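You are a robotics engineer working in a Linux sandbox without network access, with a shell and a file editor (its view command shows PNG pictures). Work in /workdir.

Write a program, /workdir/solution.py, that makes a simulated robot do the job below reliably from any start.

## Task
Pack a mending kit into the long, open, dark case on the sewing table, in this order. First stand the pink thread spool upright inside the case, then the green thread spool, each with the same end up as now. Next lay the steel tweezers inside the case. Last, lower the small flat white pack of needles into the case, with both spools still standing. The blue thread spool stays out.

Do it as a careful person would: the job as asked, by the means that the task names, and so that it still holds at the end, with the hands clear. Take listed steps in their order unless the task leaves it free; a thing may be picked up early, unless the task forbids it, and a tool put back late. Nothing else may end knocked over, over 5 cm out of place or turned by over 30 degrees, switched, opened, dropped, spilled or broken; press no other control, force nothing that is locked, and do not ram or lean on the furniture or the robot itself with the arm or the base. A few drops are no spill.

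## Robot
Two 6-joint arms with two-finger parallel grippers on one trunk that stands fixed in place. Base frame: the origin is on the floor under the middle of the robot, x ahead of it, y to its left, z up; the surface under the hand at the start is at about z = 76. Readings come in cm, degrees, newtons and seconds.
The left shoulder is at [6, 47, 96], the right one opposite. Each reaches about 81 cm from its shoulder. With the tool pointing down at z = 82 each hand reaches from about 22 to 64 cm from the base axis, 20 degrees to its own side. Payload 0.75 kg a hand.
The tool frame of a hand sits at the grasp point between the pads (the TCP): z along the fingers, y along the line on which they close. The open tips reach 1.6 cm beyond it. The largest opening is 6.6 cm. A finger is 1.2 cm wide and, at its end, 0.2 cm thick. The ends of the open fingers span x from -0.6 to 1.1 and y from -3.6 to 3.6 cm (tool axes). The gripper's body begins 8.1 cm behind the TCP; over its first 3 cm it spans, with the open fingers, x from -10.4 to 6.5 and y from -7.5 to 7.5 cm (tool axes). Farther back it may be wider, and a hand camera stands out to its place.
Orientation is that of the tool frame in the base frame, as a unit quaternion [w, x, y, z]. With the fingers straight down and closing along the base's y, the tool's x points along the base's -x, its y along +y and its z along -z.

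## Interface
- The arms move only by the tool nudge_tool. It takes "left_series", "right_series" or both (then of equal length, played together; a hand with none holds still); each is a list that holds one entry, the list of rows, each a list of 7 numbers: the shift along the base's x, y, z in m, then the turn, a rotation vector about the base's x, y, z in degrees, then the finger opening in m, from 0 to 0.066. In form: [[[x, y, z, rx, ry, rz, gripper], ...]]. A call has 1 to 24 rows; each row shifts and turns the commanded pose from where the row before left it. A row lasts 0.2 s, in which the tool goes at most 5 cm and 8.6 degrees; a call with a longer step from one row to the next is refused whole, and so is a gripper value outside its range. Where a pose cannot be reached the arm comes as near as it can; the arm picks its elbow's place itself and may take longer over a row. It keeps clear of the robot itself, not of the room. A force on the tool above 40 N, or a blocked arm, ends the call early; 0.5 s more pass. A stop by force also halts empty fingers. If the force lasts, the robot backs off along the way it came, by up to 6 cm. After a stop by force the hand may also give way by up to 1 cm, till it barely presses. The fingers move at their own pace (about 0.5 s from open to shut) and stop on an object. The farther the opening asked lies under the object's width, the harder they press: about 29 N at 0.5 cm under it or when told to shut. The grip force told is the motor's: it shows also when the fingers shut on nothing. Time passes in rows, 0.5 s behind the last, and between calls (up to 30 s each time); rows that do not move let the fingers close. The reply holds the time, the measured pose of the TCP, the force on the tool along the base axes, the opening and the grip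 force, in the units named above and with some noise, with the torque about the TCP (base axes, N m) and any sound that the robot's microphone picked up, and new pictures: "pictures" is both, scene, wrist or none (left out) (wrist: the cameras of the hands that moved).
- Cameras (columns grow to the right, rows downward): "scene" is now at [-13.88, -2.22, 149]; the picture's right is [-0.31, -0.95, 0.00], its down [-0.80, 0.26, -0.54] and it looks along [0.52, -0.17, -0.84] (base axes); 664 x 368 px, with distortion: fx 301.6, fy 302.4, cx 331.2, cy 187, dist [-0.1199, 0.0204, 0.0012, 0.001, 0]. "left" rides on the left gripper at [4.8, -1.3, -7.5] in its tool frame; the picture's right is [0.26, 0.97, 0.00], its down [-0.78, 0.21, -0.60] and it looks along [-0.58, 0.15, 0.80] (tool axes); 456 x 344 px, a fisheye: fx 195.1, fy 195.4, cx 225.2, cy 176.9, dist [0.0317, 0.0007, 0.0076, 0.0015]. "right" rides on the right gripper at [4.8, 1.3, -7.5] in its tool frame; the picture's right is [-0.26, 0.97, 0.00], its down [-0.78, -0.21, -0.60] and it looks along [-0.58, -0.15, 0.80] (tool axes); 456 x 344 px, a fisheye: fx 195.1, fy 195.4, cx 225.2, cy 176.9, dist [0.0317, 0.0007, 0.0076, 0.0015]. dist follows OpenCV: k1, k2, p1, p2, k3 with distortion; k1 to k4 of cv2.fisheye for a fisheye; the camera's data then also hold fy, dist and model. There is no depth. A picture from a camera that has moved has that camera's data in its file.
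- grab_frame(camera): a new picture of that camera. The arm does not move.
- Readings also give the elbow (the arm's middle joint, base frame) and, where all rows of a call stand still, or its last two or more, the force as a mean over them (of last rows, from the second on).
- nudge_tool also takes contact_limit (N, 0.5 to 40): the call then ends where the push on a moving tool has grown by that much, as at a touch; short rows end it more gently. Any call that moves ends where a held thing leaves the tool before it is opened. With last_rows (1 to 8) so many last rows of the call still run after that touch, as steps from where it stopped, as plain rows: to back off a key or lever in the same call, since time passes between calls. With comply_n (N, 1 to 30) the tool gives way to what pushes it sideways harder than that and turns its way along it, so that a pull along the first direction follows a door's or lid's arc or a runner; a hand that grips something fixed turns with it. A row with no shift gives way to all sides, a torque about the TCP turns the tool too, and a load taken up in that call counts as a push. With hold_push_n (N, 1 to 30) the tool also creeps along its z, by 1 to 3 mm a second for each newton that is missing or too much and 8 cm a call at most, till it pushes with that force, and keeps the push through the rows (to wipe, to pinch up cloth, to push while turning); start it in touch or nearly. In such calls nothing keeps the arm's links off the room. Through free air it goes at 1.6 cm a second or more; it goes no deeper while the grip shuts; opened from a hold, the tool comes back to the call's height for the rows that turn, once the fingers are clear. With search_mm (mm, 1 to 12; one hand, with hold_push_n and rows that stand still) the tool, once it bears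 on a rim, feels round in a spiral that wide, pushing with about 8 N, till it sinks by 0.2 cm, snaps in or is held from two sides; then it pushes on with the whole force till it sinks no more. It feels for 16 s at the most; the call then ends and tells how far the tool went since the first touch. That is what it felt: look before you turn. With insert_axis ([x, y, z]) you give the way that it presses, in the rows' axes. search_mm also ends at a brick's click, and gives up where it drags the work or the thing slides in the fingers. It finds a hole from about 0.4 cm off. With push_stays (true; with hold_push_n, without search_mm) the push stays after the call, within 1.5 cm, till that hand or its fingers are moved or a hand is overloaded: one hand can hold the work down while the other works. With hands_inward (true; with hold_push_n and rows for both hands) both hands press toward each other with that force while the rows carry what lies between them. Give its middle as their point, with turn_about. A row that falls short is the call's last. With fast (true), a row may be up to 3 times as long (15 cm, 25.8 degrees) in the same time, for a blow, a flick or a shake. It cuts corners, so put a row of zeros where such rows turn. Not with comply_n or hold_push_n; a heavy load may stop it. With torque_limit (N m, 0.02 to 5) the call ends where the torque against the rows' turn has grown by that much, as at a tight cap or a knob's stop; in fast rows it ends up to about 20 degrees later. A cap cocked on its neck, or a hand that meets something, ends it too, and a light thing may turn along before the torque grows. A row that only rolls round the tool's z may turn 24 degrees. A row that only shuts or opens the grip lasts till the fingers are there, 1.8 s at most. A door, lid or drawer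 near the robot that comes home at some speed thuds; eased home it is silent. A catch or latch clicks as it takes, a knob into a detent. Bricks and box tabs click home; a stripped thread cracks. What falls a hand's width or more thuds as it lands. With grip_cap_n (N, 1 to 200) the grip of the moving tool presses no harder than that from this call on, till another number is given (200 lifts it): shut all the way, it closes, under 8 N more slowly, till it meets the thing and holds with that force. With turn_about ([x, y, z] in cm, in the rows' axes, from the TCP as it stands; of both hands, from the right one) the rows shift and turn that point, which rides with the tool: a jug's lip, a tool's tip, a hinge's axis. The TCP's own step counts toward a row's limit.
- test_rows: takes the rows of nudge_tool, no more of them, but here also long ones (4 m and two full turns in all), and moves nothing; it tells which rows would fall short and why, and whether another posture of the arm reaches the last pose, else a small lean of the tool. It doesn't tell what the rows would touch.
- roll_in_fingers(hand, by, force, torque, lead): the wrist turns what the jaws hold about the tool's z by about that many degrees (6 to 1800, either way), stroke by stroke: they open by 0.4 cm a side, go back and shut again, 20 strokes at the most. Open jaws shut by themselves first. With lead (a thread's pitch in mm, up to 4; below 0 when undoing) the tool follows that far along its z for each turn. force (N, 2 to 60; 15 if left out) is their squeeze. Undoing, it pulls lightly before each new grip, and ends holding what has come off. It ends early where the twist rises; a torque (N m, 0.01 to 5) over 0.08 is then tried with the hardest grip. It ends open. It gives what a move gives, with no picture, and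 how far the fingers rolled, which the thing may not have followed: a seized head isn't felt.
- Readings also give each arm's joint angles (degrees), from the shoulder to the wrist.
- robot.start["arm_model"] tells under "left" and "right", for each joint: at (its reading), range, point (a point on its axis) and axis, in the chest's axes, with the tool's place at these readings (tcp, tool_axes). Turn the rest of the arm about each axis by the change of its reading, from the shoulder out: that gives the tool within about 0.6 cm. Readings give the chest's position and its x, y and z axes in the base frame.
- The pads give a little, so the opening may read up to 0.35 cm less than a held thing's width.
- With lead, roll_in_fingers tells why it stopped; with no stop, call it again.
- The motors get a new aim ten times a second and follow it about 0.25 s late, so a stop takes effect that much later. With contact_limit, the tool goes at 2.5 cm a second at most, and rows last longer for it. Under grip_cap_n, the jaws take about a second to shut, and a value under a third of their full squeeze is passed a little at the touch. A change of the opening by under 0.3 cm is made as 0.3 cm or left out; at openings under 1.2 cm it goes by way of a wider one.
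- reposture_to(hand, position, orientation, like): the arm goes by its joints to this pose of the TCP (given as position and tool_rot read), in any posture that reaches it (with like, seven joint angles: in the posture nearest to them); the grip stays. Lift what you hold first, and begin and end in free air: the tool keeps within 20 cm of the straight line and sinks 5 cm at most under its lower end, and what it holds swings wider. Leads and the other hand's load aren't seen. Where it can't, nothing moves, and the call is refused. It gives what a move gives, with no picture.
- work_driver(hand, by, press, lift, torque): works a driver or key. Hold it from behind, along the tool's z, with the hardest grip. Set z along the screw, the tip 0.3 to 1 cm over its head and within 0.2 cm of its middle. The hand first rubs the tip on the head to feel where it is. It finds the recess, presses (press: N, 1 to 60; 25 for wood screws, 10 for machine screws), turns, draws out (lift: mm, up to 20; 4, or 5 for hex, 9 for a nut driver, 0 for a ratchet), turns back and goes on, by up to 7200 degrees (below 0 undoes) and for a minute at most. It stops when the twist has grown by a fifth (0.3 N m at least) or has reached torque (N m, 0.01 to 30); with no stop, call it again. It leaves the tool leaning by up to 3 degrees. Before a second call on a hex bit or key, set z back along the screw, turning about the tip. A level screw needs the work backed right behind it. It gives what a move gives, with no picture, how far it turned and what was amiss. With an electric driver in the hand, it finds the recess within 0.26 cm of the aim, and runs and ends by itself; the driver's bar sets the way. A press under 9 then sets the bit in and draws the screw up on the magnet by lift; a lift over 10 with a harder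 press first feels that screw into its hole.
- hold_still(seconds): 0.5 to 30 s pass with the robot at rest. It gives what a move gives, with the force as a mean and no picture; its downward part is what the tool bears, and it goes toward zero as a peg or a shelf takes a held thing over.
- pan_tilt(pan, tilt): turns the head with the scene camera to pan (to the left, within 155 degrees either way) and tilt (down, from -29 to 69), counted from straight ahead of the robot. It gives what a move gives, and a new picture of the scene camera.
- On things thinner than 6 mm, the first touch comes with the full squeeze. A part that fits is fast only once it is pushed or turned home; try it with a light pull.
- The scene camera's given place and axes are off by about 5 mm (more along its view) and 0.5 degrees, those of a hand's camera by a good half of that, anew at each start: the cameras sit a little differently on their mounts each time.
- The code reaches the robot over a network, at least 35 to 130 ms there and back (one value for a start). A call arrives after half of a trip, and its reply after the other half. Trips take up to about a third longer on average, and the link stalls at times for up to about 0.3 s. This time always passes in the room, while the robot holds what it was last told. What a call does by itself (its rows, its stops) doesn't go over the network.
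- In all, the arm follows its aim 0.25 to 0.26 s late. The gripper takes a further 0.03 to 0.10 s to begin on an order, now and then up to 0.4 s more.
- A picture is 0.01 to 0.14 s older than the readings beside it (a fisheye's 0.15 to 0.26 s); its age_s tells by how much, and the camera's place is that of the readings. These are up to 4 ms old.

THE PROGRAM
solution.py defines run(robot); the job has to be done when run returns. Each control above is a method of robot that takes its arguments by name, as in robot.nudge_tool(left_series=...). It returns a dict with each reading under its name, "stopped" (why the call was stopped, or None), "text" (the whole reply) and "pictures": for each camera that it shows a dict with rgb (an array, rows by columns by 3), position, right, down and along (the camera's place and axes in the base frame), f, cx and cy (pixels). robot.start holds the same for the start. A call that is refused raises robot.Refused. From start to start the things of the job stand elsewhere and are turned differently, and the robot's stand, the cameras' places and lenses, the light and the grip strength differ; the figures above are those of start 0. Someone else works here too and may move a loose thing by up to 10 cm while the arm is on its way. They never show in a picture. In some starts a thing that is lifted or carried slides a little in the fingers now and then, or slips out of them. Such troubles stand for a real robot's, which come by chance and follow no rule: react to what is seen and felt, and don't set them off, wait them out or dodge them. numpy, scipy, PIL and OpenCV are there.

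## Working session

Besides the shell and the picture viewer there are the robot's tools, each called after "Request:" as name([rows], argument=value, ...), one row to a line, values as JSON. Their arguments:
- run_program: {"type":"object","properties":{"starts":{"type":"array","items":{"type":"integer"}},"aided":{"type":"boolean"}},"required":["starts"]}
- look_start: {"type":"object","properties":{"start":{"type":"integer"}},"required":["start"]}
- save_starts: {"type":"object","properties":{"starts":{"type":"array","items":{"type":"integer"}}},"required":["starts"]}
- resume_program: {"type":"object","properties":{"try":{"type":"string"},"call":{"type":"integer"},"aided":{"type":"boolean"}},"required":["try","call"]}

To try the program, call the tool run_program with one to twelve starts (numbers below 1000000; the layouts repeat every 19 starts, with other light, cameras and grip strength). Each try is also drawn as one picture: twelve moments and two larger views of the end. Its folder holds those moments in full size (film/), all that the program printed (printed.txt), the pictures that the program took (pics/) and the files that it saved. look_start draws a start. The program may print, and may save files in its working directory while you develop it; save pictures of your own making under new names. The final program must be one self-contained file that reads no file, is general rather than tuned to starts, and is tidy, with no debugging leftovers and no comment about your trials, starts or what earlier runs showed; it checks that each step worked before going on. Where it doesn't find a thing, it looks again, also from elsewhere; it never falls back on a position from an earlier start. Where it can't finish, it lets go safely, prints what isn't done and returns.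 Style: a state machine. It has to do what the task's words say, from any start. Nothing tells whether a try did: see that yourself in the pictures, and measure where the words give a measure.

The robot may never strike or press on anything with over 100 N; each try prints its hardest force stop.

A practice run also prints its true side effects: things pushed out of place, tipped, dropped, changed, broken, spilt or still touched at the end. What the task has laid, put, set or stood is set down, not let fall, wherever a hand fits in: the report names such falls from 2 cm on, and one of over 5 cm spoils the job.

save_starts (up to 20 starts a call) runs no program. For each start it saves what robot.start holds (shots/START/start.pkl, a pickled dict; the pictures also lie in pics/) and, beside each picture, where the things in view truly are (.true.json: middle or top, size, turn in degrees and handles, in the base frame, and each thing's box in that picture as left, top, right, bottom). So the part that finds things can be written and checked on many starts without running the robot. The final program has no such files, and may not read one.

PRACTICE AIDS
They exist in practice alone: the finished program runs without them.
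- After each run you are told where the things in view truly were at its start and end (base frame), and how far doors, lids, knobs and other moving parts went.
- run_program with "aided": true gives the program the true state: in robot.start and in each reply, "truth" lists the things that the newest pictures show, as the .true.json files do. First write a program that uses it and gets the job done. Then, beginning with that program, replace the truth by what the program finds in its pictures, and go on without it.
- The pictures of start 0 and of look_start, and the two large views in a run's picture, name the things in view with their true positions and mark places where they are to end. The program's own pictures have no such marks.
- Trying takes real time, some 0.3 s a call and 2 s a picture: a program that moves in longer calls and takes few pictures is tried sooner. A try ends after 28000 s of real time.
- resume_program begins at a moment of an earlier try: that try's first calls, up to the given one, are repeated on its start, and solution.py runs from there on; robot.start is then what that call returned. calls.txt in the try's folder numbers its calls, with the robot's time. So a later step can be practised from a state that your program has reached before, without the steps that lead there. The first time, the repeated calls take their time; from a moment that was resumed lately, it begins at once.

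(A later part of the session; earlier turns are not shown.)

Request:
run_program(starts=[100,101,102,103,104,105,106,107,108,109])

```text
start 100: the program ran to its end; ended at 388 s after 149 calls; force stops 0; side effects: none; picture: runs/019_start100/film.png
truly, at the start (base frame, cm): thread spool middle [47.9, 23.0, 78.1], turned -164.0 degrees; thread spool middle [42.5, -12.8, 78.1], turned 162.0 degrees; tweezers middle [33.0, 18.5, 76.4], turned 6.0 degrees; black case of eyelet boxes middle [53.2, 0.0, 80.3], turned -90.0 degrees; sealed pack of machine needles middle [42.7, 5.1, 76.4], turned -129.0 degrees; handwheel middle [48.0, 27.3, 93.5], turned to 0.0 degrees (shut 0.0, open 360.0); reverse lever middle [40.1, 39.7, 89.2], turned to -0.0 degrees (shut 0.0, open 22.0); winder latch middle [48.3, 48.8, 100.3], turned to 0.0 degrees (shut 0.0, open 48.0); stitch length dial middle [40.9, 48.8, 89.2], turned to 90.0 degrees (shut 0.0, open 180.0); main switch middle [64.5, 22.0, 82.6], turned to 180.0 degrees (shut 0.0, open 180.0); table drawer middle [43.6, -6.0, 66.3], slid to 0.0 (shut 0.0, open 25.0); thread spool middle [57.2, -23.0, 78.1], turned -90.0 degrees
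truly, at the end (base frame, cm): thread spool middle [55.6, 5.7, 78.5], turned 111.0 degrees; eyelet case top [53.3, 0.4, 76.4], turned -90.0 degrees; thread spool middle [55.5, -3.4, 78.5], turned -143.0 degrees; tweezers middle [53.0, 9.1, 76.8], turned 88.0 degrees; black case of eyelet boxes middle [53.3, 0.4, 80.3], turned -90.0 degrees; sealed pack of machine needles middle [54.1, -10.3, 76.8], turned -94.0 degrees; winder latch middle [48.3, 48.8, 100.3], turned to 0.0 degrees (shut 0.0, open 48.0); pre-tension nut middle [41.3, 67.5, 98.0], turned to 135.0 degrees (shut 0.0, open 270.0); winder spindle middle [50.0, 52.5, 99.6], turned to 0.0 degrees (shut 0.0, open 360.0); seam key middle [50.6, 42.5, 102.5], slid to -0.0 (shut 0.0, open 0.3); stitch length dial middle [40.9, 48.8, 89.2], turned to 90.0 degrees (shut 0.0, open 180.0); tack key middle [50.6, 38.6, 102.5], slid to -0.0 (shut 0.0, open 0.3); reverse lever middle [40.1, 39.7, 89.2], turned to -0.0 degrees (shut 0.0, open 22.0); lamp key middle [50.6, 34.8, 102.5], slid to -0.0 (shut 0.0, open 0.3); foot pressure screw middle [49.8, 71.3, 101.9], turned to 135.0 degrees (shut 0.0, open 270.0); handwheel middle [48.0, 27.3, 93.5], turned to 0.0 degrees (shut 0.0, open 360.0)
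truly, parts that move: handwheel turns from 0 (shut) to 360 (open) degrees: 0 at the start, 0 to 0 on the way, 0 at the end; reverse lever turns from 0 (shut) to 22 (open) degrees: -0 at the start, -0 to -0 on the way, -0 at the end; winder latch turns from 0 (shut) to 48 (open) degrees: 0 at the start, 0 to 0 on the way, 0 at the end; stitch length dial turns from 0 (shut) to 180 (open) degrees: 90 at the start, 90 to 90 on the way, 90 at the end; main switch turns from 0 (shut) to 180 (open) degrees: 180 at the start, 180 to 180 on the way, 180 at the end; table drawer slides from 0 (shut) to 250 (open) mm: 0 at the start, 0 to 0 on the way, 0 at the end; pre-tension nut turns from 0 (shut) to 270 (open) degrees: 135 at the start, 135 to 135 on the way, 135 at the end; tension nut turns from 0 (shut) to 270 (open) degrees: 135 at the start, 135 to 135 on the way, 135 at the end
Setback: the green spool must have been moved
The kit is packed.

start 101: the program ran to its end; ended at 276 s after 118 calls; force stops 0; side effects: none; picture: runs/019_start101/film.png
truly, at the start (base frame, cm): thread spool middle [38.8, 6.2, 78.1], turned -25.0 degrees; eyelet case top [48.3, -2.5, 76.4], turned 88.0 degrees; thread spool middle [28.7, -20.7, 78.1], turned -59.0 degrees; tweezers middle [41.0, 23.3, 76.4], turned -120.0 degrees; black case of eyelet boxes middle [48.3, -2.5, 80.3], turned 88.0 degrees; sealed pack of machine needles middle [34.0, -11.8, 76.4], turned 79.0 degrees; handwheel middle [48.0, 27.3, 93.5], turned to 0.0 degrees (shut 0.0, open 360.0); thread spool middle [55.5, -23.0, 78.1], turned -90.0 degrees; lamp key middle [50.6, 34.8, 102.5], slid to -0.0 (shut 0.0, open 0.3); reverse lever middle [40.1, 39.7, 89.2], turned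 to -0.0 degrees (shut 0.0, open 22.0); tack key middle [50.6, 38.6, 102.5], slid to -0.0 (shut 0.0, open 0.3); seam key middle [50.6, 42.5, 102.5], slid to -0.0 (shut 0.0, open 0.3); table drawer middle [43.6, -6.0, 66.3], slid to 0.0 (shut 0.0, open 25.0); switch box plug middle [73.7, -16.0, 84.0], turned -90.0 degrees; winder latch middle [48.3, 48.8, 100.3], turned to 0.0 degrees (shut 0.0, open 48.0); stitch length dial middle [40.9, 48.8, 89.2], turned to 90.0 degrees (shut 0.0, open 180.0)
truly, at the end (base frame, cm): thread spool middle [50.9, 1.8, 78.5], turned -68.0 degrees; eyelet case top [48.3, -2.5, 76.4], turned 88.0 degrees; thread spool middle [48.3, -4.7, 78.5], turned -141.0 degrees; tweezers middle [48.4, 5.7, 76.8], turned 84.0 degrees; black case of eyelet boxes middle [48.3, -2.5, 80.3], turned 88.0 degrees; sealed pack of machine needles middle [47.8, -11.6, 76.8], turned 89.0 degrees; pre-tension nut middle [41.3, 67.5, 98.0], turned to 135.0 degrees (shut 0.0, open 270.0); winder latch middle [48.3, 48.8, 100.3], turned to 0.0 degrees (shut 0.0, open 48.0); winder spindle middle [50.0, 52.5, 99.6], turned to 0.0 degrees (shut 0.0, open 360.0); seam key middle [50.6, 42.5, 102.5], slid to -0.0 (shut 0.0, open 0.3); stitch length dial middle [40.9, 48.8, 89.2], turned to 90.0 degrees (shut 0.0, open 180.0); tack key middle [50.6, 38.6, 102.5], slid to -0.0 (shut 0.0, open 0.3); reverse lever middle [40.1, 39.7, 89.2], turned to -0.0 degrees (shut 0.0, open 22.0); lamp key middle [50.6, 34.8, 102.5], slid to -0.0 (shut 0.0, open 0.3); foot pressure screw middle [49.8, 71.3, 101.9], turned to 135.0 degrees (shut 0.0, open 270.0); handwheel middle [48.0, 27.3, 93.5], turned to 0.0 degrees (shut 0.0, open 360.0)
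truly, parts that move: handwheel turns from 0 (shut) to 360 (open) degrees: 0 at the start, 0 to 0 on the way, 0 at the end; lamp key slides from 0 (shut) to 3 (open) mm: -0 at the start, -0 to -0 on the way, -0 at the end; reverse lever turns from 0 (shut) to 22 (open) degrees: -0 at the start, -0 to -0 on the way, -0 at the end; tack key slides from 0 (shut) to 3 (open) mm: -0 at the start, -0 to -0 on the way, -0 at the end; seam key slides from 0 (shut) to 3 (open) mm: -0 at the start, -0 to -0 on the way, -0 at the end; table drawer slides from 0 (shut) to 250 (open) mm: 0 at the start, 0 to 0 on the way, 0 at the end; winder latch turns from 0 (shut) to 48 (open) degrees: 0 at the start, 0 to 0 on the way, 0 at the end; stitch length dial turns from 0 (shut) to 180 (open) degrees: 90 at the start, 90 to 90 on the way, 90 at the end
Setback: the green spool must have been moved
The kit is packed.

start 102: the program ran to its end; ended at 264 s after 114 calls; force stops 0; side effects: none; picture: runs/019_start102/film.png
truly, at the start (base frame, cm): thread spool middle [26.6, 14.9, 78.1], turned 85.0 degrees; thread spool middle [23.4, -22.8, 78.1], turned -35.0 degrees; tweezers middle [23.3, 5.6, 76.4], turned 83.0 degrees; black case of eyelet boxes middle [45.7, -2.4, 80.3], turned -90.0 degrees; sealed pack of machine needles middle [29.0, -4.8, 76.4], turned 88.0 degrees; handwheel middle [43.0, 22.3, 93.5], turned to 0.0 degrees (shut 0.0, open 360.0); lamp key middle [45.6, 29.8, 102.5], slid to -0.0 (shut 0.0, open 0.3); tack key middle [45.6, 33.6, 102.5], slid to -0.0 (shut 0.0, open 0.3); reverse lever middle [35.1, 34.7, 89.2], turned to -0.0 degrees (shut 0.0, open 22.0); seam key middle [45.6, 37.5, 102.5], slid to -0.0 (shut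 0.0, open 0.3); winder latch middle [43.3, 43.8, 100.3], turned to 0.0 degrees (shut 0.0, open 48.0); thread spool middle [51.0, -28.0, 78.1], turned -90.0 degrees; stitch length dial middle [35.9, 43.8, 89.2], turned to 90.0 degrees (shut 0.0, open 180.0); winder spindle middle [45.0, 47.5, 99.6], turned to 0.0 degrees (shut 0.0, open 360.0); main switch middle [59.5, 17.0, 82.6], turned to 180.0 degrees (shut 0.0, open 180.0); table drawer middle [38.6, -11.0, 66.3], slid to 0.0 (shut 0.0, open 25.0)
truly, at the end (base frame, cm): thread spool middle [47.8, -11.2, 78.5], turned 17.0 degrees; eyelet case top [45.7, -2.4, 76.4], turned -90.0 degrees; thread spool middle [43.5, -11.7, 78.5], turned -89.0 degrees; tweezers middle [45.5, 5.4, 76.8], turned -91.0 degrees; black case of eyelet boxes middle [45.7, -2.4, 80.3], turned -90.0 degrees; sealed pack of machine needles middle [46.1, -4.6, 76.8], turned -88.0 degrees; pre-tension nut middle [36.3, 62.5, 98.0], turned to 135.0 degrees (shut 0.0, open 270.0); winder latch middle [43.3, 43.8, 100.3], turned to 0.0 degrees (shut 0.0, open 48.0); winder spindle middle [45.0, 47.5, 99.6], turned to 0.0 degrees (shut 0.0, open 360.0); seam key middle [45.6, 37.5, 102.5], slid to -0.0 (shut 0.0, open 0.3); foot pressure screw middle [44.8, 66.3, 101.9], turned to 135.0 degrees (shut 0.0, open 270.0); stitch length dial middle [35.9, 43.8, 89.2], turned to 90.0 degrees (shut 0.0, open 180.0); tack key middle [45.6, 33.6, 102.5], slid to -0.0 (shut 0.0, open 0.3); reverse lever middle [35.1, 34.7, 89.2], turned to -0.0 degrees (shut 0.0, open 22.0); lamp key middle [45.6, 29.8, 102.5], slid to -0.0 (shut 0.0, open 0.3); tension nut middle [37.1, 62.6, 87.7], turned to 135.0 degrees (shut 0.0, open 270.0)
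truly, parts that move: handwheel turns from 0 (shut) to 360 (open) degrees: 0 at the start, 0 to 0 on the way, 0 at the end; lamp key slides from 0 (shut) to 3 (open) mm: -0 at the start, -0 to -0 on the way, -0 at the end; tack key slides from 0 (shut) to 3 (open) mm: -0 at the start, -0 to -0 on the way, -0 at the end; reverse lever turns from 0 (shut) to 22 (open) degrees: -0 at the start, -0 to -0 on the way, -0 at the end; seam key slides from 0 (shut) to 3 (open) mm: -0 at the start, -0 to -0 on the way, -0 at the end; winder latch turns from 0 (shut) to 48 (open) degrees: 0 at the start, 0 to 0 on the way, 0 at the end; stitch length dial turns from 0 (shut) to 180 (open) degrees: 90 at the start, 90 to 90 on the way, 90 at the end; winder spindle turns from 0 (shut) to 360 (open) degrees: 0 at the start, 0 to 0 on the way, 0 at the end
The kit is packed.

start 103: the program ran to its end; ended at 304 s after 132 calls; force stops 0; side effects: none; picture: runs/019_start103/film.png
truly, at the start (base frame, cm): thread spool middle [36.5, 13.0, 78.1], turned -161.0 degrees; thread spool middle [30.4, -10.8, 78.1], turned 107.0 degrees; tweezers middle [38.6, 25.4, 76.4], turned -79.0 degrees; black case of eyelet boxes middle [54.2, 1.3, 80.3], turned -86.0 degrees; sealed pack of machine needles middle [28.9, 5.3, 76.4], turned -177.0 degrees; handwheel middle [48.0, 27.3, 93.5], turned to 0.0 degrees (shut 0.0, open 360.0); lamp key middle [50.6, 34.8, 102.5], slid to -0.0 (shut 0.0, open 0.3); tack key middle [50.6, 38.6, 102.5], slid to -0.0 (shut 0.0, open 0.3); reverse lever middle [40.1, 39.7, 89.2], turned to -0.0 degrees (shut 0.0, open 22.0); seam key middle [50.6, 42.5, 102.5], slid to -0.0 (shut 0.0, open 0.3); winder latch middle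 [48.3, 48.8, 100.3], turned to 0.0 degrees (shut 0.0, open 48.0); thread spool middle [55.9, -23.0, 78.1], turned -90.0 degrees; table drawer middle [43.6, -6.0, 66.3], slid to 0.0 (shut 0.0, open 25.0); stitch length dial middle [40.9, 48.8, 89.2], turned to 90.0 degrees (shut 0.0, open 180.0); winder spindle middle [50.0, 52.5, 99.6], turned to 0.0 degrees (shut 0.0, open 360.0); switch box plug middle [73.7, -16.0, 84.0], turned -90.0 degrees
truly, at the end (base frame, cm): thread spool middle [57.2, -6.3, 78.5], turned 126.0 degrees; eyelet case top [54.2, 1.5, 76.4], turned -86.0 degrees; thread spool middle [54.4, -8.3, 78.5], turned 22.0 degrees; tweezers middle [53.0, 9.6, 76.8], turned 81.0 degrees; black case of eyelet boxes middle [54.2, 1.5, 80.3], turned -86.0 degrees; sealed pack of machine needles middle [55.2, 1.1, 76.8], turned 88.0 degrees; winder latch middle [48.3, 48.8, 100.3], turned to 0.0 degrees (shut 0.0, open 48.0); pre-tension nut middle [41.3, 67.5, 98.0], turned to 135.0 degrees (shut 0.0, open 270.0); winder spindle middle [50.0, 52.5, 99.6], turned to 0.0 degrees (shut 0.0, open 360.0); seam key middle [50.6, 42.5, 102.5], slid to -0.0 (shut 0.0, open 0.3); stitch length dial middle [40.9, 48.8, 89.2], turned to 90.0 degrees (shut 0.0, open 180.0); tack key middle [50.6, 38.6, 102.5], slid to -0.0 (shut 0.0, open 0.3); reverse lever middle [40.1, 39.7, 89.2], turned to -0.0 degrees (shut 0.0, open 22.0); lamp key middle [50.6, 34.8, 102.5], slid to -0.0 (shut 0.0, open 0.3); foot pressure screw middle [49.8, 71.3, 101.9], turned to 135.0 degrees (shut 0.0, open 270.0); handwheel middle [48.0, 27.3, 93.5], turned to 0.0 degrees (shut 0.0, open 360.0)
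truly, parts that move: handwheel turns from 0 (shut) to 360 (open) degrees: 0 at the start, 0 to 0 on the way, 0 at the end; lamp key slides from 0 (shut) to 3 (open) mm: -0 at the start, -0 to -0 on the way, -0 at the end; tack key slides from 0 (shut) to 3 (open) mm: -0 at the start, -0 to -0 on the way, -0 at the end; reverse lever turns from 0 (shut) to 22 (open) degrees: -0 at the start, -0 to -0 on the way, -0 at the end; seam key slides from 0 (shut) to 3 (open) mm: -0 at the start, -0 to -0 on the way, -0 at the end; winder latch turns from 0 (shut) to 48 (open) degrees: 0 at the start, 0 to 0 on the way, 0 at the end; table drawer slides from 0 (shut) to 250 (open) mm: 0 at the start, 0 to 0 on the way, 0 at the end; stitch length dial turns from 0 (shut) to 180 (open) degrees: 90 at the start, 90 to 90 on the way, 90 at the end
Setback: the pink spool must have been moved
Setback: the fingers do not hold the needle pack
The kit is packed.

start 104: the program ran to its end; ended at 363 s after 145 calls; force stops 0; side effects: none; picture: runs/019_start104/film.png
truly, at the start (base frame, cm): thread spool middle [54.7, 23.2, 78.1], turned 35.0 degrees; thread spool middle [43.2, -6.6, 78.1], turned -18.0 degrees; tweezers middle [31.3, 18.6, 76.4], turned 112.0 degrees; black case of eyelet boxes middle [56.1, 0.2, 80.3], turned -98.0 degrees; sealed pack of machine needles middle [37.8, -14.7, 76.4], turned -39.0 degrees; handwheel middle [48.0, 27.3, 93.5], turned to 0.0 degrees (shut 0.0, open 360.0); reverse lever middle [40.1, 39.7, 89.2], turned to -0.0 degrees (shut 0.0, open 22.0); thread spool middle [56.6, -23.0, 78.1], turned -90.0 degrees; stitch length dial middle [40.9, 48.8, 89.2], turned to 90.0 degrees (shut 0.0, open 180.0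); main switch middle [64.5, 22.0, 82.6], turned to 180.0 degrees (shut 0.0, open 180.0); table drawer middle [43.6, -6.0, 66.3], slid to 0.0 (shut 0.0, open 25.0)
truly, at the end (base frame, cm): thread spool middle [58.6, 9.4, 78.5], turned -41.0 degrees; eyelet case top [56.1, 0.2, 76.4], turned -98.0 degrees; thread spool middle [57.8, 4.3, 78.5], turned 3.0 degrees; tweezers middle [55.5, -9.1, 76.8], turned 53.0 degrees; black case of eyelet boxes middle [56.1, 0.2, 80.3], turned -98.0 degrees; sealed pack of machine needles middle [54.9, -1.2, 76.8], turned -104.0 degrees; winder latch middle [48.3, 48.8, 100.3], turned to 0.0 degrees (shut 0.0, open 48.0); pre-tension nut middle [41.3, 67.5, 98.0], turned to 135.0 degrees (shut 0.0, open 270.0); winder spindle middle [50.0, 52.5, 99.6], turned to 0.0 degrees (shut 0.0, open 360.0); seam key middle [50.6, 42.5, 102.5], slid to -0.0 (shut 0.0, open 0.3); stitch length dial middle [40.9, 48.8, 89.2], turned to 90.0 degrees (shut 0.0, open 180.0); tack key middle [50.6, 38.6, 102.5], slid to -0.0 (shut 0.0, open 0.3); reverse lever middle [40.1, 39.7, 89.2], turned to -0.0 degrees (shut 0.0, open 22.0); lamp key middle [50.6, 34.8, 102.5], slid to -0.0 (shut 0.0, open 0.3); foot pressure screw middle [49.8, 71.3, 101.9], turned to 135.0 degrees (shut 0.0, open 270.0); handwheel middle [48.0, 27.3, 93.5], turned to 0.0 degrees (shut 0.0, open 360.0)
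truly, parts that move: handwheel turns from 0 (shut) to 360 (open) degrees: 0 at the start, 0 to 0 on the way, 0 at the end; reverse lever turns from 0 (shut) to 22 (open) degrees: -0 at the start, -0 to -0 on the way, -0 at the end; stitch length dial turns from 0 (shut) to 180 (open) degrees: 90 at the start, 90 to 90 on the way, 90 at the end; main switch turns from 0 (shut) to 180 (open) degrees: 180 at the start, 180 to 180 on the way, 180 at the end; table drawer slides from 0 (shut) to 250 (open) mm: 0 at the start, 0 to 0 on the way, 0 at the end; pre-tension nut turns from 0 (shut) to 270 (open) degrees: 135 at the start, 135 to 135 on the way, 135 at the end; foot pressure screw turns from 0 (shut) to 270 (open) degrees: 135 at the start, 135 to 135 on the way, 135 at the end; tension nut turns from 0 (shut) to 270 (open) degrees: 135 at the start, 135 to 135 on the way, 135 at the end
Setback: there is too little room round the green spool
The kit is packed.

start 105: the program ran to its end; ended at 414 s after 168 calls; force stops 1, the hardest at 40 N; side effects: none; picture: runs/019_start105/film.png
truly, at the start (base frame, cm): thread spool middle [41.3, 6.6, 78.1], turned -25.0 degrees; thread spool middle [37.2, -25.6, 78.1], turned -146.0 degrees; tweezers middle [30.0, 0.9, 76.4], turned -120.0 degrees; black case of eyelet boxes middle [52.8, -0.9, 80.3], turned -85.0 degrees; sealed pack of machine needles middle [29.7, -24.9, 76.4], turned -164.0 degrees; handwheel middle [48.0, 17.3, 93.5], turned to 0.0 degrees (shut 0.0, open 360.0); lamp key middle [50.6, 24.8, 102.5], slid to -0.0 (shut 0.0, open 0.3); reverse lever middle [40.1, 29.7, 89.2], turned to -0.0 degrees (shut 0.0, open 22.0); thread spool middle [54.5, -33.0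, 78.1], turned -90.0 degrees; winder latch middle [48.3, 38.8, 100.3], turned to 0.0 degrees (shut 0.0, open 48.0); stitch length dial middle [40.9, 38.8, 89.2], turned to 90.0 degrees (shut 0.0, open 180.0); table drawer middle [43.6, -16.0, 66.3], slid to 0.0 (shut 0.0, open 25.0); switch box plug middle [73.7, -26.0, 84.0], turned -90.0 degrees; winder spindle middle [50.0, 42.5, 99.6], turned to 0.0 degrees (shut 0.0, open 360.0); main switch middle [64.5, 12.0, 82.6], turned to 180.0 degrees (shut 0.0, open 180.0); thread cone middle [76.5, -8.5, 92.9], turned -90.0 degrees
truly, at the end (base frame, cm): thread spool middle [51.7, 2.2, 78.5], turned -32.0 degrees; eyelet case top [50.3, -6.6, 76.4], turned -86.0 degrees; thread spool middle [53.0, -9.8, 78.5], turned 60.0 degrees; tweezers middle [50.9, -14.9, 76.8], turned 100.0 degrees; black case of eyelet boxes middle [50.3, -6.6, 80.3], turned -86.0 degrees; sealed pack of machine needles middle [50.4, -3.7, 76.8], turned -86.0 degrees; pre-tension nut middle [41.3, 57.5, 98.0], turned to 135.0 degrees (shut 0.0, open 270.0); foot pressure screw middle [49.8, 61.3, 101.9], turned to 135.0 degrees (shut 0.0, open 270.0); winder latch middle [48.3, 38.8, 100.3], turned to 0.0 degrees (shut 0.0, open 48.0); winder spindle middle [50.0, 42.5, 99.6], turned to 0.0 degrees (shut 0.0, open 360.0); stitch length dial middle [40.9, 38.8, 89.2], turned to 90.0 degrees (shut 0.0, open 180.0); seam key middle [50.6, 32.5, 102.5], slid to -0.0 (shut 0.0, open 0.3); tack key middle [50.6, 28.6, 102.5], slid to -0.0 (shut 0.0, open 0.3); reverse lever middle [40.1, 29.7, 89.2], turned to -0.0 degrees (shut 0.0, open 22.0); lamp key middle [50.6, 24.8, 102.5], slid to -0.0 (shut 0.0, open 0.3)
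truly, parts that move: handwheel turns from 0 (shut) to 360 (open) degrees: 0 at the start, 0 to 0 on the way, 0 at the end; lamp key slides from 0 (shut) to 3 (open) mm: -0 at the start, -0 to -0 on the way, -0 at the end; reverse lever turns from 0 (shut) to 22 (open) degrees: -0 at the start, -0 to -0 on the way, -0 at the end; winder latch turns from 0 (shut) to 48 (open) degrees: 0 at the start, 0 to 0 on the way, 0 at the end; stitch length dial turns from 0 (shut) to 180 (open) degrees: 90 at the start, 90 to 90 on the way, 90 at the end; table drawer slides from 0 (shut) to 250 (open) mm: 0 at the start, 0 to 0 on the way, 0 at the end; winder spindle turns from 0 (shut) to 360 (open) degrees: 0 at the start, 0 to 0 on the way, 0 at the end; main switch turns from 0 (shut) to 180 (open) degrees: 180 at the start, 180 to 180 on the way, 180 at the end
Setback: the right arm was stopped
Setback: the case must have been moved
The kit is packed.

start 106: the program ran to its end; ended at 346 s after 154 calls; force stops 0; side effects: none; picture: runs/019_start106/film.png
truly, at the start (base frame, cm): thread spool middle [46.0, 16.4, 78.1], turned 130.0 degrees; thread spool middle [29.9, -24.7, 78.1], turned 56.0 degrees; tweezers middle [27.0, 15.3, 76.4], turned 133.0 degrees; black case of eyelet boxes middle [51.5, -5.9, 80.3], turned -86.0 degrees; sealed pack of machine needles middle [36.7, -15.4, 76.4], turned 16.0 degrees; handwheel middle [43.0, 22.3, 93.5], turned to 0.0 degrees (shut 0.0, open 360.0); lamp key middle [45.6, 29.8, 102.5], slid to -0.0 (shut 0.0, open 0.3); tack key middle [45.6, 33.6, 102.5], slid to -0.0 (shut 0.0, open 0.3); reverse lever middle [35.1, 34.7, 89.2], turned to -0.0 degrees (shut 0.0, open 22.0); seam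 key middle [45.6, 37.5, 102.5], slid to -0.0 (shut 0.0, open 0.3); winder latch middle [43.3, 43.8, 100.3], turned to 0.0 degrees (shut 0.0, open 48.0); stitch length dial middle [35.9, 43.8, 89.2], turned to 90.0 degrees (shut 0.0, open 180.0); main switch middle [59.5, 17.0, 82.6], turned to 180.0 degrees (shut 0.0, open 180.0); winder spindle middle [45.0, 47.5, 99.6], turned to 0.0 degrees (shut 0.0, open 360.0); thread cone middle [71.5, 9.5, 92.9], turned -90.0 degrees; thread spool middle [55.0, -30.0, 78.1], turned -90.0 degrees
truly, at the end (base frame, cm): thread spool middle [54.2, -14.5, 78.5], turned 128.0 degrees; eyelet case top [51.5, -5.9, 76.4], turned -86.0 degrees; thread spool middle [50.0, -15.2, 78.5], turned 17.0 degrees; tweezers middle [50.8, 2.4, 76.8], turned -85.0 degrees; black case of eyelet boxes middle [51.5, -5.9, 80.3], turned -86.0 degrees; sealed pack of machine needles middle [52.4, -7.9, 76.8], turned 96.0 degrees; pre-tension nut middle [36.3, 62.5, 98.0], turned to 135.0 degrees (shut 0.0, open 270.0); winder latch middle [43.3, 43.8, 100.3], turned to 0.0 degrees (shut 0.0, open 48.0); winder spindle middle [45.0, 47.5, 99.6], turned to 0.0 degrees (shut 0.0, open 360.0); seam key middle [45.6, 37.5, 102.5], slid to -0.0 (shut 0.0, open 0.3); foot pressure screw middle [44.8, 66.3, 101.9], turned to 135.0 degrees (shut 0.0, open 270.0); stitch length dial middle [35.9, 43.8, 89.2], turned to 90.0 degrees (shut 0.0, open 180.0); tack key middle [45.6, 33.6, 102.5], slid to -0.0 (shut 0.0, open 0.3); tension nut middle [37.1, 62.6, 87.7], turned to 135.0 degrees (shut 0.0, open 270.0); reverse lever middle [35.1, 34.7, 89.2], turned to -0.0 degrees (shut 0.0, open 22.0); lamp key middle [45.6, 29.8, 102.5], slid to -0.0 (shut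 0.0, open 0.3)
truly, parts that move: handwheel turns from 0 (shut) to 360 (open) degrees: 0 at the start, 0 to 0 on the way, 0 at the end; lamp key slides from 0 (shut) to 3 (open) mm: -0 at the start, -0 to -0 on the way, -0 at the end; tack key slides from 0 (shut) to 3 (open) mm: -0 at the start, -0 to -0 on the way, -0 at the end; reverse lever turns from 0 (shut) to 22 (open) degrees: -0 at the start, -0 to -0 on the way, -0 at the end; seam key slides from 0 (shut) to 3 (open) mm: -0 at the start, -0 to -0 on the way, -0 at the end; winder latch turns from 0 (shut) to 48 (open) degrees: 0 at the start, 0 to 0 on the way, 0 at the end; stitch length dial turns from 0 (shut) to 180 (open) degrees: 90 at the start, 90 to 90 on the way, 90 at the end; main switch turns from 0 (shut) to 180 (open) degrees: 180 at the start, 180 to 180 on the way, 180 at the end
Setback: the pink spool must have been moved
The kit is packed.

start 107: the program ran to its end; ended at 246 s after 112 calls; force stops 0; side effects: none; picture: runs/019_start107/film.png
truly, at the start (base frame, cm): thread spool middle [47.5, 25.2, 78.1], turned -104.0 degrees; eyelet case top [45.0, 6.5, 76.4], turned 173.0 degrees; thread spool middle [50.8, -8.1, 78.1], turned 78.0 degrees; tweezers middle [32.2, 21.1, 76.4], turned -23.0 degrees; black case of eyelet boxes middle [45.0, 6.5, 80.3], turned 173.0 degrees; sealed pack of machine needles middle [42.0, -12.8, 76.4], turned -79.0 degrees; handwheel middle [48.0, 27.3, 93.5], turned to 0.0 degrees (shut 0.0, open 360.0); lamp key middle [50.6, 34.8, 102.5], slid to -0.0 (shut 0.0, open 0.3); thread spool middle [55.4, -23.0, 78.1], turned -90.0 degrees; reverse lever middle [40.1, 39.7, 89.2], turned to -0.0 degrees (shut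 0.0, open 22.0); table drawer middle [43.6, -6.0, 66.3], slid to 0.0 (shut 0.0, open 25.0); seam key middle [50.6, 42.5, 102.5], slid to -0.0 (shut 0.0, open 0.3); switch box plug middle [73.7, -16.0, 84.0], turned -90.0 degrees; winder latch middle [48.3, 48.8, 100.3], turned to 0.0 degrees (shut 0.0, open 48.0); switch box cord middle [69.2, -1.3, 76.7]; thread cone middle [76.5, 1.5, 92.9], turned -90.0 degrees
truly, at the end (base frame, cm): thread spool middle [43.3, 4.9, 78.5], turned 81.0 degrees; eyelet case top [45.0, 6.5, 76.4], turned 173.0 degrees; thread spool middle [44.0, 9.4, 78.5], turned 55.0 degrees; tweezers middle [51.5, 5.5, 76.8], turned -12.0 degrees; black case of eyelet boxes middle [45.0, 6.5, 80.3], turned 173.0 degrees; sealed pack of machine needles middle [35.1, 8.7, 76.8], turned 171.0 degrees; winder latch middle [48.3, 48.8, 100.3], turned to 0.0 degrees (shut 0.0, open 48.0); winder spindle middle [50.0, 52.5, 99.6], turned to 0.0 degrees (shut 0.0, open 360.0); seam key middle [50.6, 42.5, 102.5], slid to -0.0 (shut 0.0, open 0.3); stitch length dial middle [40.9, 48.8, 89.2], turned to 90.0 degrees (shut 0.0, open 180.0); tack key middle [50.6, 38.6, 102.5], slid to -0.0 (shut 0.0, open 0.3); reverse lever middle [40.1, 39.7, 89.2], turned to -0.0 degrees (shut 0.0, open 22.0); lamp key middle [50.6, 34.8, 102.5], slid to -0.0 (shut 0.0, open 0.3); foot pressure screw middle [49.8, 71.3, 101.9], turned to 135.0 degrees (shut 0.0, open 270.0); handwheel middle [48.0, 27.3, 93.5], turned to 0.0 degrees (shut 0.0, open 360.0)
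truly, parts that move: handwheel turns from 0 (shut) to 360 (open) degrees: 0 at the start, 0 to 0 on the way, 0 at the end; lamp key slides from 0 (shut) to 3 (open) mm: -0 at the start, -0 to -0 on the way, -0 at the end; reverse lever turns from 0 (shut) to 22 (open) degrees: -0 at the start, -0 to -0 on the way, -0 at the end; table drawer slides from 0 (shut) to 250 (open) mm: 0 at the start, 0 to 0 on the way, 0 at the end; seam key slides from 0 (shut) to 3 (open) mm: -0 at the start, -0 to -0 on the way, -0 at the end; winder latch turns from 0 (shut) to 48 (open) degrees: 0 at the start, 0 to 0 on the way, 0 at the end; winder spindle turns from 0 (shut) to 360 (open) degrees: 0 at the start, 0 to 0 on the way, 0 at the end; stitch length dial turns from 0 (shut) to 180 (open) degrees: 90 at the start, 90 to 90 on the way, 90 at the end
The kit is packed.

start 108: the program ran to its end; ended at 230 s after 108 calls; force stops 0; side effects: none; picture: runs/019_start108/film.png
truly, at the start (base frame, cm): thread spool middle [42.4, 23.4, 78.1], turned -143.0 degrees; thread spool middle [34.5, -18.0, 78.1], turned -82.0 degrees; tweezers middle [34.1, 22.7, 76.4], turned -58.0 degrees; black case of eyelet boxes middle [47.0, 4.1, 80.3], turned 91.0 degrees; sealed pack of machine needles middle [32.8, 7.1, 76.4], turned -177.0 degrees; lamp key middle [45.6, 34.8, 102.5], slid to -0.0 (shut 0.0, open 0.3); handwheel middle [43.0, 27.3, 93.5], turned to 0.0 degrees (shut 0.0, open 360.0); tack key middle [45.6, 38.6, 102.5], slid to -0.0 (shut 0.0, open 0.3); seam key middle [45.6, 42.5, 102.5], slid to -0.0 (shut 0.0, open 0.3); reverse lever middle [35.1, 39.7, 89.2], turned to -0.0 degrees (shut 0.0, open 22.0); thread spool middle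 [50.3, -23.0, 78.1], turned -90.0 degrees; winder latch middle [43.3, 48.8, 100.3], turned to 0.0 degrees (shut 0.0, open 48.0); stitch length dial middle [35.9, 48.8, 89.2], turned to 90.0 degrees (shut 0.0, open 180.0); table drawer middle [38.6, -6.0, 66.3], slid to 0.0 (shut 0.0, open 25.0); winder spindle middle [45.0, 52.5, 99.6], turned to 0.0 degrees (shut 0.0, open 360.0); switch box plug middle [68.7, -16.0, 84.0], turned -90.0 degrees
truly, at the end (base frame, cm): thread spool middle [44.6, 6.9, 78.5], turned -75.0 degrees; eyelet case top [47.0, 4.1, 76.4], turned 91.0 degrees; thread spool middle [47.2, -4.8, 78.5], turned -125.0 degrees; tweezers middle [47.1, 12.0, 76.8], turned -83.0 degrees; black case of eyelet boxes middle [47.0, 4.1, 80.3], turned 91.0 degrees; sealed pack of machine needles middle [47.0, 0.8, 76.8], turned -76.0 degrees; winder latch middle [43.3, 48.8, 100.3], turned to 0.0 degrees (shut 0.0, open 48.0); seam key middle [45.6, 42.5, 102.5], slid to -0.0 (shut 0.0, open 0.3); winder spindle middle [45.0, 52.5, 99.6], turned to 0.0 degrees (shut 0.0, open 360.0); pre-tension nut middle [36.3, 67.5, 98.0], turned to 135.0 degrees (shut 0.0, open 270.0); tack key middle [45.6, 38.6, 102.5], slid to -0.0 (shut 0.0, open 0.3); stitch length dial middle [35.9, 48.8, 89.2], turned to 90.0 degrees (shut 0.0, open 180.0); lamp key middle [45.6, 34.8, 102.5], slid to -0.0 (shut 0.0, open 0.3); reverse lever middle [35.1, 39.7, 89.2], turned to -0.0 degrees (shut 0.0, open 22.0); handwheel middle [43.0, 27.3, 93.5], turned to 0.0 degrees (shut 0.0, open 360.0)
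truly, parts that move: lamp key slides from 0 (shut) to 3 (open) mm: -0 at the start, -0 to -0 on the way, -0 at the end; handwheel turns from 0 (shut) to 360 (open) degrees: 0 at the start, 0 to 0 on the way, 0 at the end; tack key slides from 0 (shut) to 3 (open) mm: -0 at the start, -0 to -0 on the way, -0 at the end; seam key slides from 0 (shut) to 3 (open) mm: -0 at the start, -0 to -0 on the way, -0 at the end; reverse lever turns from 0 (shut) to 22 (open) degrees: -0 at the start, -0 to -0 on the way, -0 at the end; winder latch turns from 0 (shut) to 48 (open) degrees: 0 at the start, 0 to 0 on the way, 0 at the end; stitch length dial turns from 0 (shut) to 180 (open) degrees: 90 at the start, 90 to 90 on the way, 90 at the end; table drawer slides from 0 (shut) to 250 (open) mm: 0 at the start, 0 to 0 on the way, 0 at the end
The kit is packed.

start 109: the program ran to its end; ended at 250 s after 113 calls; force stops 0; side effects: none; picture: runs/019_start109/film.png
truly, at the start (base frame, cm): thread spool middle [41.4, 9.1, 78.1], turned 61.0 degrees; thread spool middle [38.9, -15.4, 78.1], turned -8.0 degrees; tweezers middle [34.6, 12.6, 76.4], turned -99.0 degrees; black case of eyelet boxes middle [55.5, -10.1, 80.3], turned -79.0 degrees; sealed pack of machine needles middle [31.4, -6.3, 76.4], turned -160.0 degrees; handwheel middle [48.0, 17.3, 93.5], turned to 0.0 degrees (shut 0.0, open 360.0); lamp key middle [50.6, 24.8, 102.5], slid to -0.0 (shut 0.0, open 0.3); reverse lever middle [40.1, 29.7, 89.2], turned to -0.0 degrees (shut 0.0, open 22.0); tack key middle [50.6, 28.6, 102.5], slid to -0.0 (shut 0.0, open 0.3); seam key middle [50.6, 32.5, 102.5], slid to -0.0 (shut 0.0, open 0.3); winder latch middle [48.3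, 38.8, 100.3], turned to 0.0 degrees (shut 0.0, open 48.0); stitch length dial middle [40.9, 38.8, 89.2], turned to 90.0 degrees (shut 0.0, open 180.0); thread spool middle [53.1, -33.0, 78.1], turned -90.0 degrees; winder spindle middle [50.0, 42.5, 99.6], turned to 0.0 degrees (shut 0.0, open 360.0); main switch middle [64.5, 12.0, 82.6], turned to 180.0 degrees (shut 0.0, open 180.0); table drawer middle [43.6, -16.0, 66.3], slid to 0.0 (shut 0.0, open 25.0)
truly, at the end (base frame, cm): thread spool middle [58.6, -14.1, 78.5], turned 24.0 degrees; thread spool middle [57.0, -3.6, 78.5], turned 124.0 degrees; tweezers middle [56.5, -17.8, 76.8], turned -74.0 degrees; black case of eyelet boxes middle [55.5, -10.1, 80.3], turned -79.0 degrees; sealed pack of machine needles middle [55.7, -8.4, 76.8], turned -76.0 degrees; pre-tension nut middle [41.3, 57.5, 98.0], turned to 135.0 degrees (shut 0.0, open 270.0); foot pressure screw middle [49.8, 61.3, 101.9], turned to 135.0 degrees (shut 0.0, open 270.0); winder latch middle [48.3, 38.8, 100.3], turned to 0.0 degrees (shut 0.0, open 48.0); winder spindle middle [50.0, 42.5, 99.6], turned to 0.0 degrees (shut 0.0, open 360.0); stitch length dial middle [40.9, 38.8, 89.2], turned to 90.0 degrees (shut 0.0, open 180.0); tension nut middle [42.1, 57.6, 87.7], turned to 135.0 degrees (shut 0.0, open 270.0); seam key middle [50.6, 32.5, 102.5], slid to -0.0 (shut 0.0, open 0.3); tack key middle [50.6, 28.6, 102.5], slid to -0.0 (shut 0.0, open 0.3); reverse lever middle [40.1, 29.7, 89.2], turned to -0.0 degrees (shut 0.0, open 22.0); lamp key middle [50.6, 24.8, 102.5], slid to -0.0 (shut 0.0, open 0.3)
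truly, parts that move: handwheel turns from 0 (shut) to 360 (open) degrees: 0 at the start, 0 to 0 on the way, 0 at the end; lamp key slides from 0 (shut) to 3 (open) mm: -0 at the start, -0 to -0 on the way, -0 at the end; reverse lever turns from 0 (shut) to 22 (open) degrees: -0 at the start, -0 to -0 on the way, -0 at the end; tack key slides from 0 (shut) to 3 (open) mm: -0 at the start, -0 to -0 on the way, -0 at the end; seam key slides from 0 (shut) to 3 (open) mm: -0 at the start, -0 to -0 on the way, -0 at the end; winder latch turns from 0 (shut) to 48 (open) degrees: 0 at the start, 0 to 0 on the way, 0 at the end; stitch length dial turns from 0 (shut) to 180 (open) degrees: 90 at the start, 90 to 90 on the way, 90 at the end; winder spindle turns from 0 (shut) to 360 (open) degrees: 0 at the start, 0 to 0 on the way, 0 at the end
The kit is packed.
```

```bash
cd /workdir && cp core.py v019.py && grep -n "^CASE\|^SPOOL\|^TWEEZ\|^PACK\|^WALL\|^FLOOR" core.py; ls runs/019_start105; cat runs/019_start105/printed.txt; sed -n 1,80p core.py
```

```text
14:SPOOLS = ('pink', 'green', 'blue')
23:FLOOR, RIM = TABLE + WALL, TABLE + SIZE['case'][2]
calls.txt
film
film.png
pics
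printed.txt
solution.py
Setback: the right arm was stopped
Setback: the case must have been moved
The kit is packed.
"""Pack the mending kit: pink spool, green spool, tweezers, needle pack into the dark case.

Units are cm and degrees, in the base frame. The parts, in order: models and kinematics, planning,
seeing, moving an arm, and the state machine that does the job.
"""
import cv2
import numpy as np
from scipy.spatial.transform import Rotation

# ------------------------------------------------------------------------------------------ models

HANDS = ('left', 'right')
ORDER = ('pink', 'green', 'tweezers', 'pack')
SPOOLS = ('pink', 'green', 'blue')
SMALL = ('tweezers', 'pack', *SPOOLS)
TITLE = {'pink': 'pink spool', 'green': 'green spool', 'blue': 'blue spool', 'tweezers': 'tweezers',
         'pack': 'needle pack', 'case': 'case', 'machine': 'sewing machine'}

# Length, width and height. The fingers close across the width.
SIZE = {'case': (31.0, 10.5, 8.6), 'tweezers': (12.0, 0.9, 0.8), 'pack': (5.5, 3.0, 0.8),
        **dict.fromkeys(SPOOLS, (2.8, 2.8, 4.3))}
TABLE, WALL = 76.0, 0.4
FLOOR, RIM = TABLE + WALL, TABLE + SIZE['case'][2]
INSIDE = np.array(SIZE['case'][:2]) / 2 - WALL

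# The machine and its fittings as (x0, x1, y0, y1, z0, z1). Their frame has its origin under the
# handwheel, x toward the back of the table and y toward the needle.
MACHINE = (
    (-9.3, 9.3, 2.8, 51, 76, 76.8),                                         # bed
    (-5.5, 6.6, 4.2, 19, 76, 88), (-5.3, 6.6, 4.2, 49, 87, 99.3),           # pillar, arm
    (-5.3, 5.5, 38, 49, 76, 106), (-3, 5, 19, 38, 99, 103),                 # head, bobbin winder
    (-4.4, 4.6, 2.2, 4.5, 88, 98.3), (-9.3, -5, 8, 24.5, 86.5, 92),         # belt cover, lever
    (0.5, 7.5, 5, 17.5, 99.3, 103), (5.5, 8, 6, 16.5, 103, 106.8),          # keys, display
    (12.3, 20.5, -9.3, -1.3, 76, 81.6), (14.5, 18.5, -7.3, -3.3, 81, 84),   # switch box, knob
    (1, 12.5, -0.2, 3, 76, 78.5), (5, 7.2, 2.2, 4.5, 76, 100),              # rod, cable
    (24.5, 32.5, -30, -8.8, 76, 99), (27.5, 29.5, -20.3, -18.3, 76, 135),   # thread stand
    (23.5, 33, -48.5, -38, 76, 88), (27, 33, -46, -40, 76, 135))            # socket
WHEEL = ((-4, 4, -0.9, 2.2, 89.5, 97.5), (-3.5, 3.5, -1.75, 0, 90, 97))
FREE_TOP = (-21.5, 17, -54.3, 55)       # the part of the table where loose things can be
DECK = (-40, 16.8, -63, 63, 60, 83.3)

SHOULDER = {'left': np.array([6., 47, 96]), 'right': np.array([6., -47, 96])}
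LINKS = np.array([[0, 0, 0], [5.955, 0, 30], [30, 0, 0], [0, 0, 0], [0, 0, 0], [20, 0, 0]])
JOINT_AXES = (2, 1, 1, 0, 1, 0)
JOINT_MIN = np.array([-150, -95, -55, -165, -100, -168])
JOINT_MAX = np.array([150, 66, 80, 165, 121, 168])
FLANGE = np.array([[0., 0, 1], [0, 1, 0], [-1, 0, 0]])
UP = np.array([0., 0, 1])
FULL_OPEN = 6.6
# In the tool frame: roughly where a hand's camera is, and a line of its sight that passes the fingers.
LENS, SIGHT = np.array([4.8, 0, -7.5]), np.array([-0.68, 0, 0.73])


def turn(axis, degrees):
    """Rotation matrices about base axis 0, 1 or 2."""
    angle = np.radians(degrees)
    a, b = (axis + 1) % 3, (axis + 2) % 3
    matrix = np.zeros(np.shape(angle) + (3, 3))
    matrix[..., axis, axis] = 1
    matrix[..., a, a] = matrix[..., b, b] = np.cos(angle)
    matrix[..., b, a] = np.sin(angle)
    matrix[..., a, b] = -np.sin(angle)
    return matrix


def spin_of(matrix):
    """The rotation vector of a matrix."""
    return Rotation.from_matrix(matrix).as_rotvec(degrees=True)


def apply(matrices, vectors):
    return np.einsum('...ij,...j->...i', matrices, vectors)


def unit(vectors):
    return vectors / np.maximum(np.linalg.norm(vectors, axis=-1, keepdims=True), 1e-9)


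def wrap(degrees, period=360):
    return (degrees + period / 2) % period - period / 2
```

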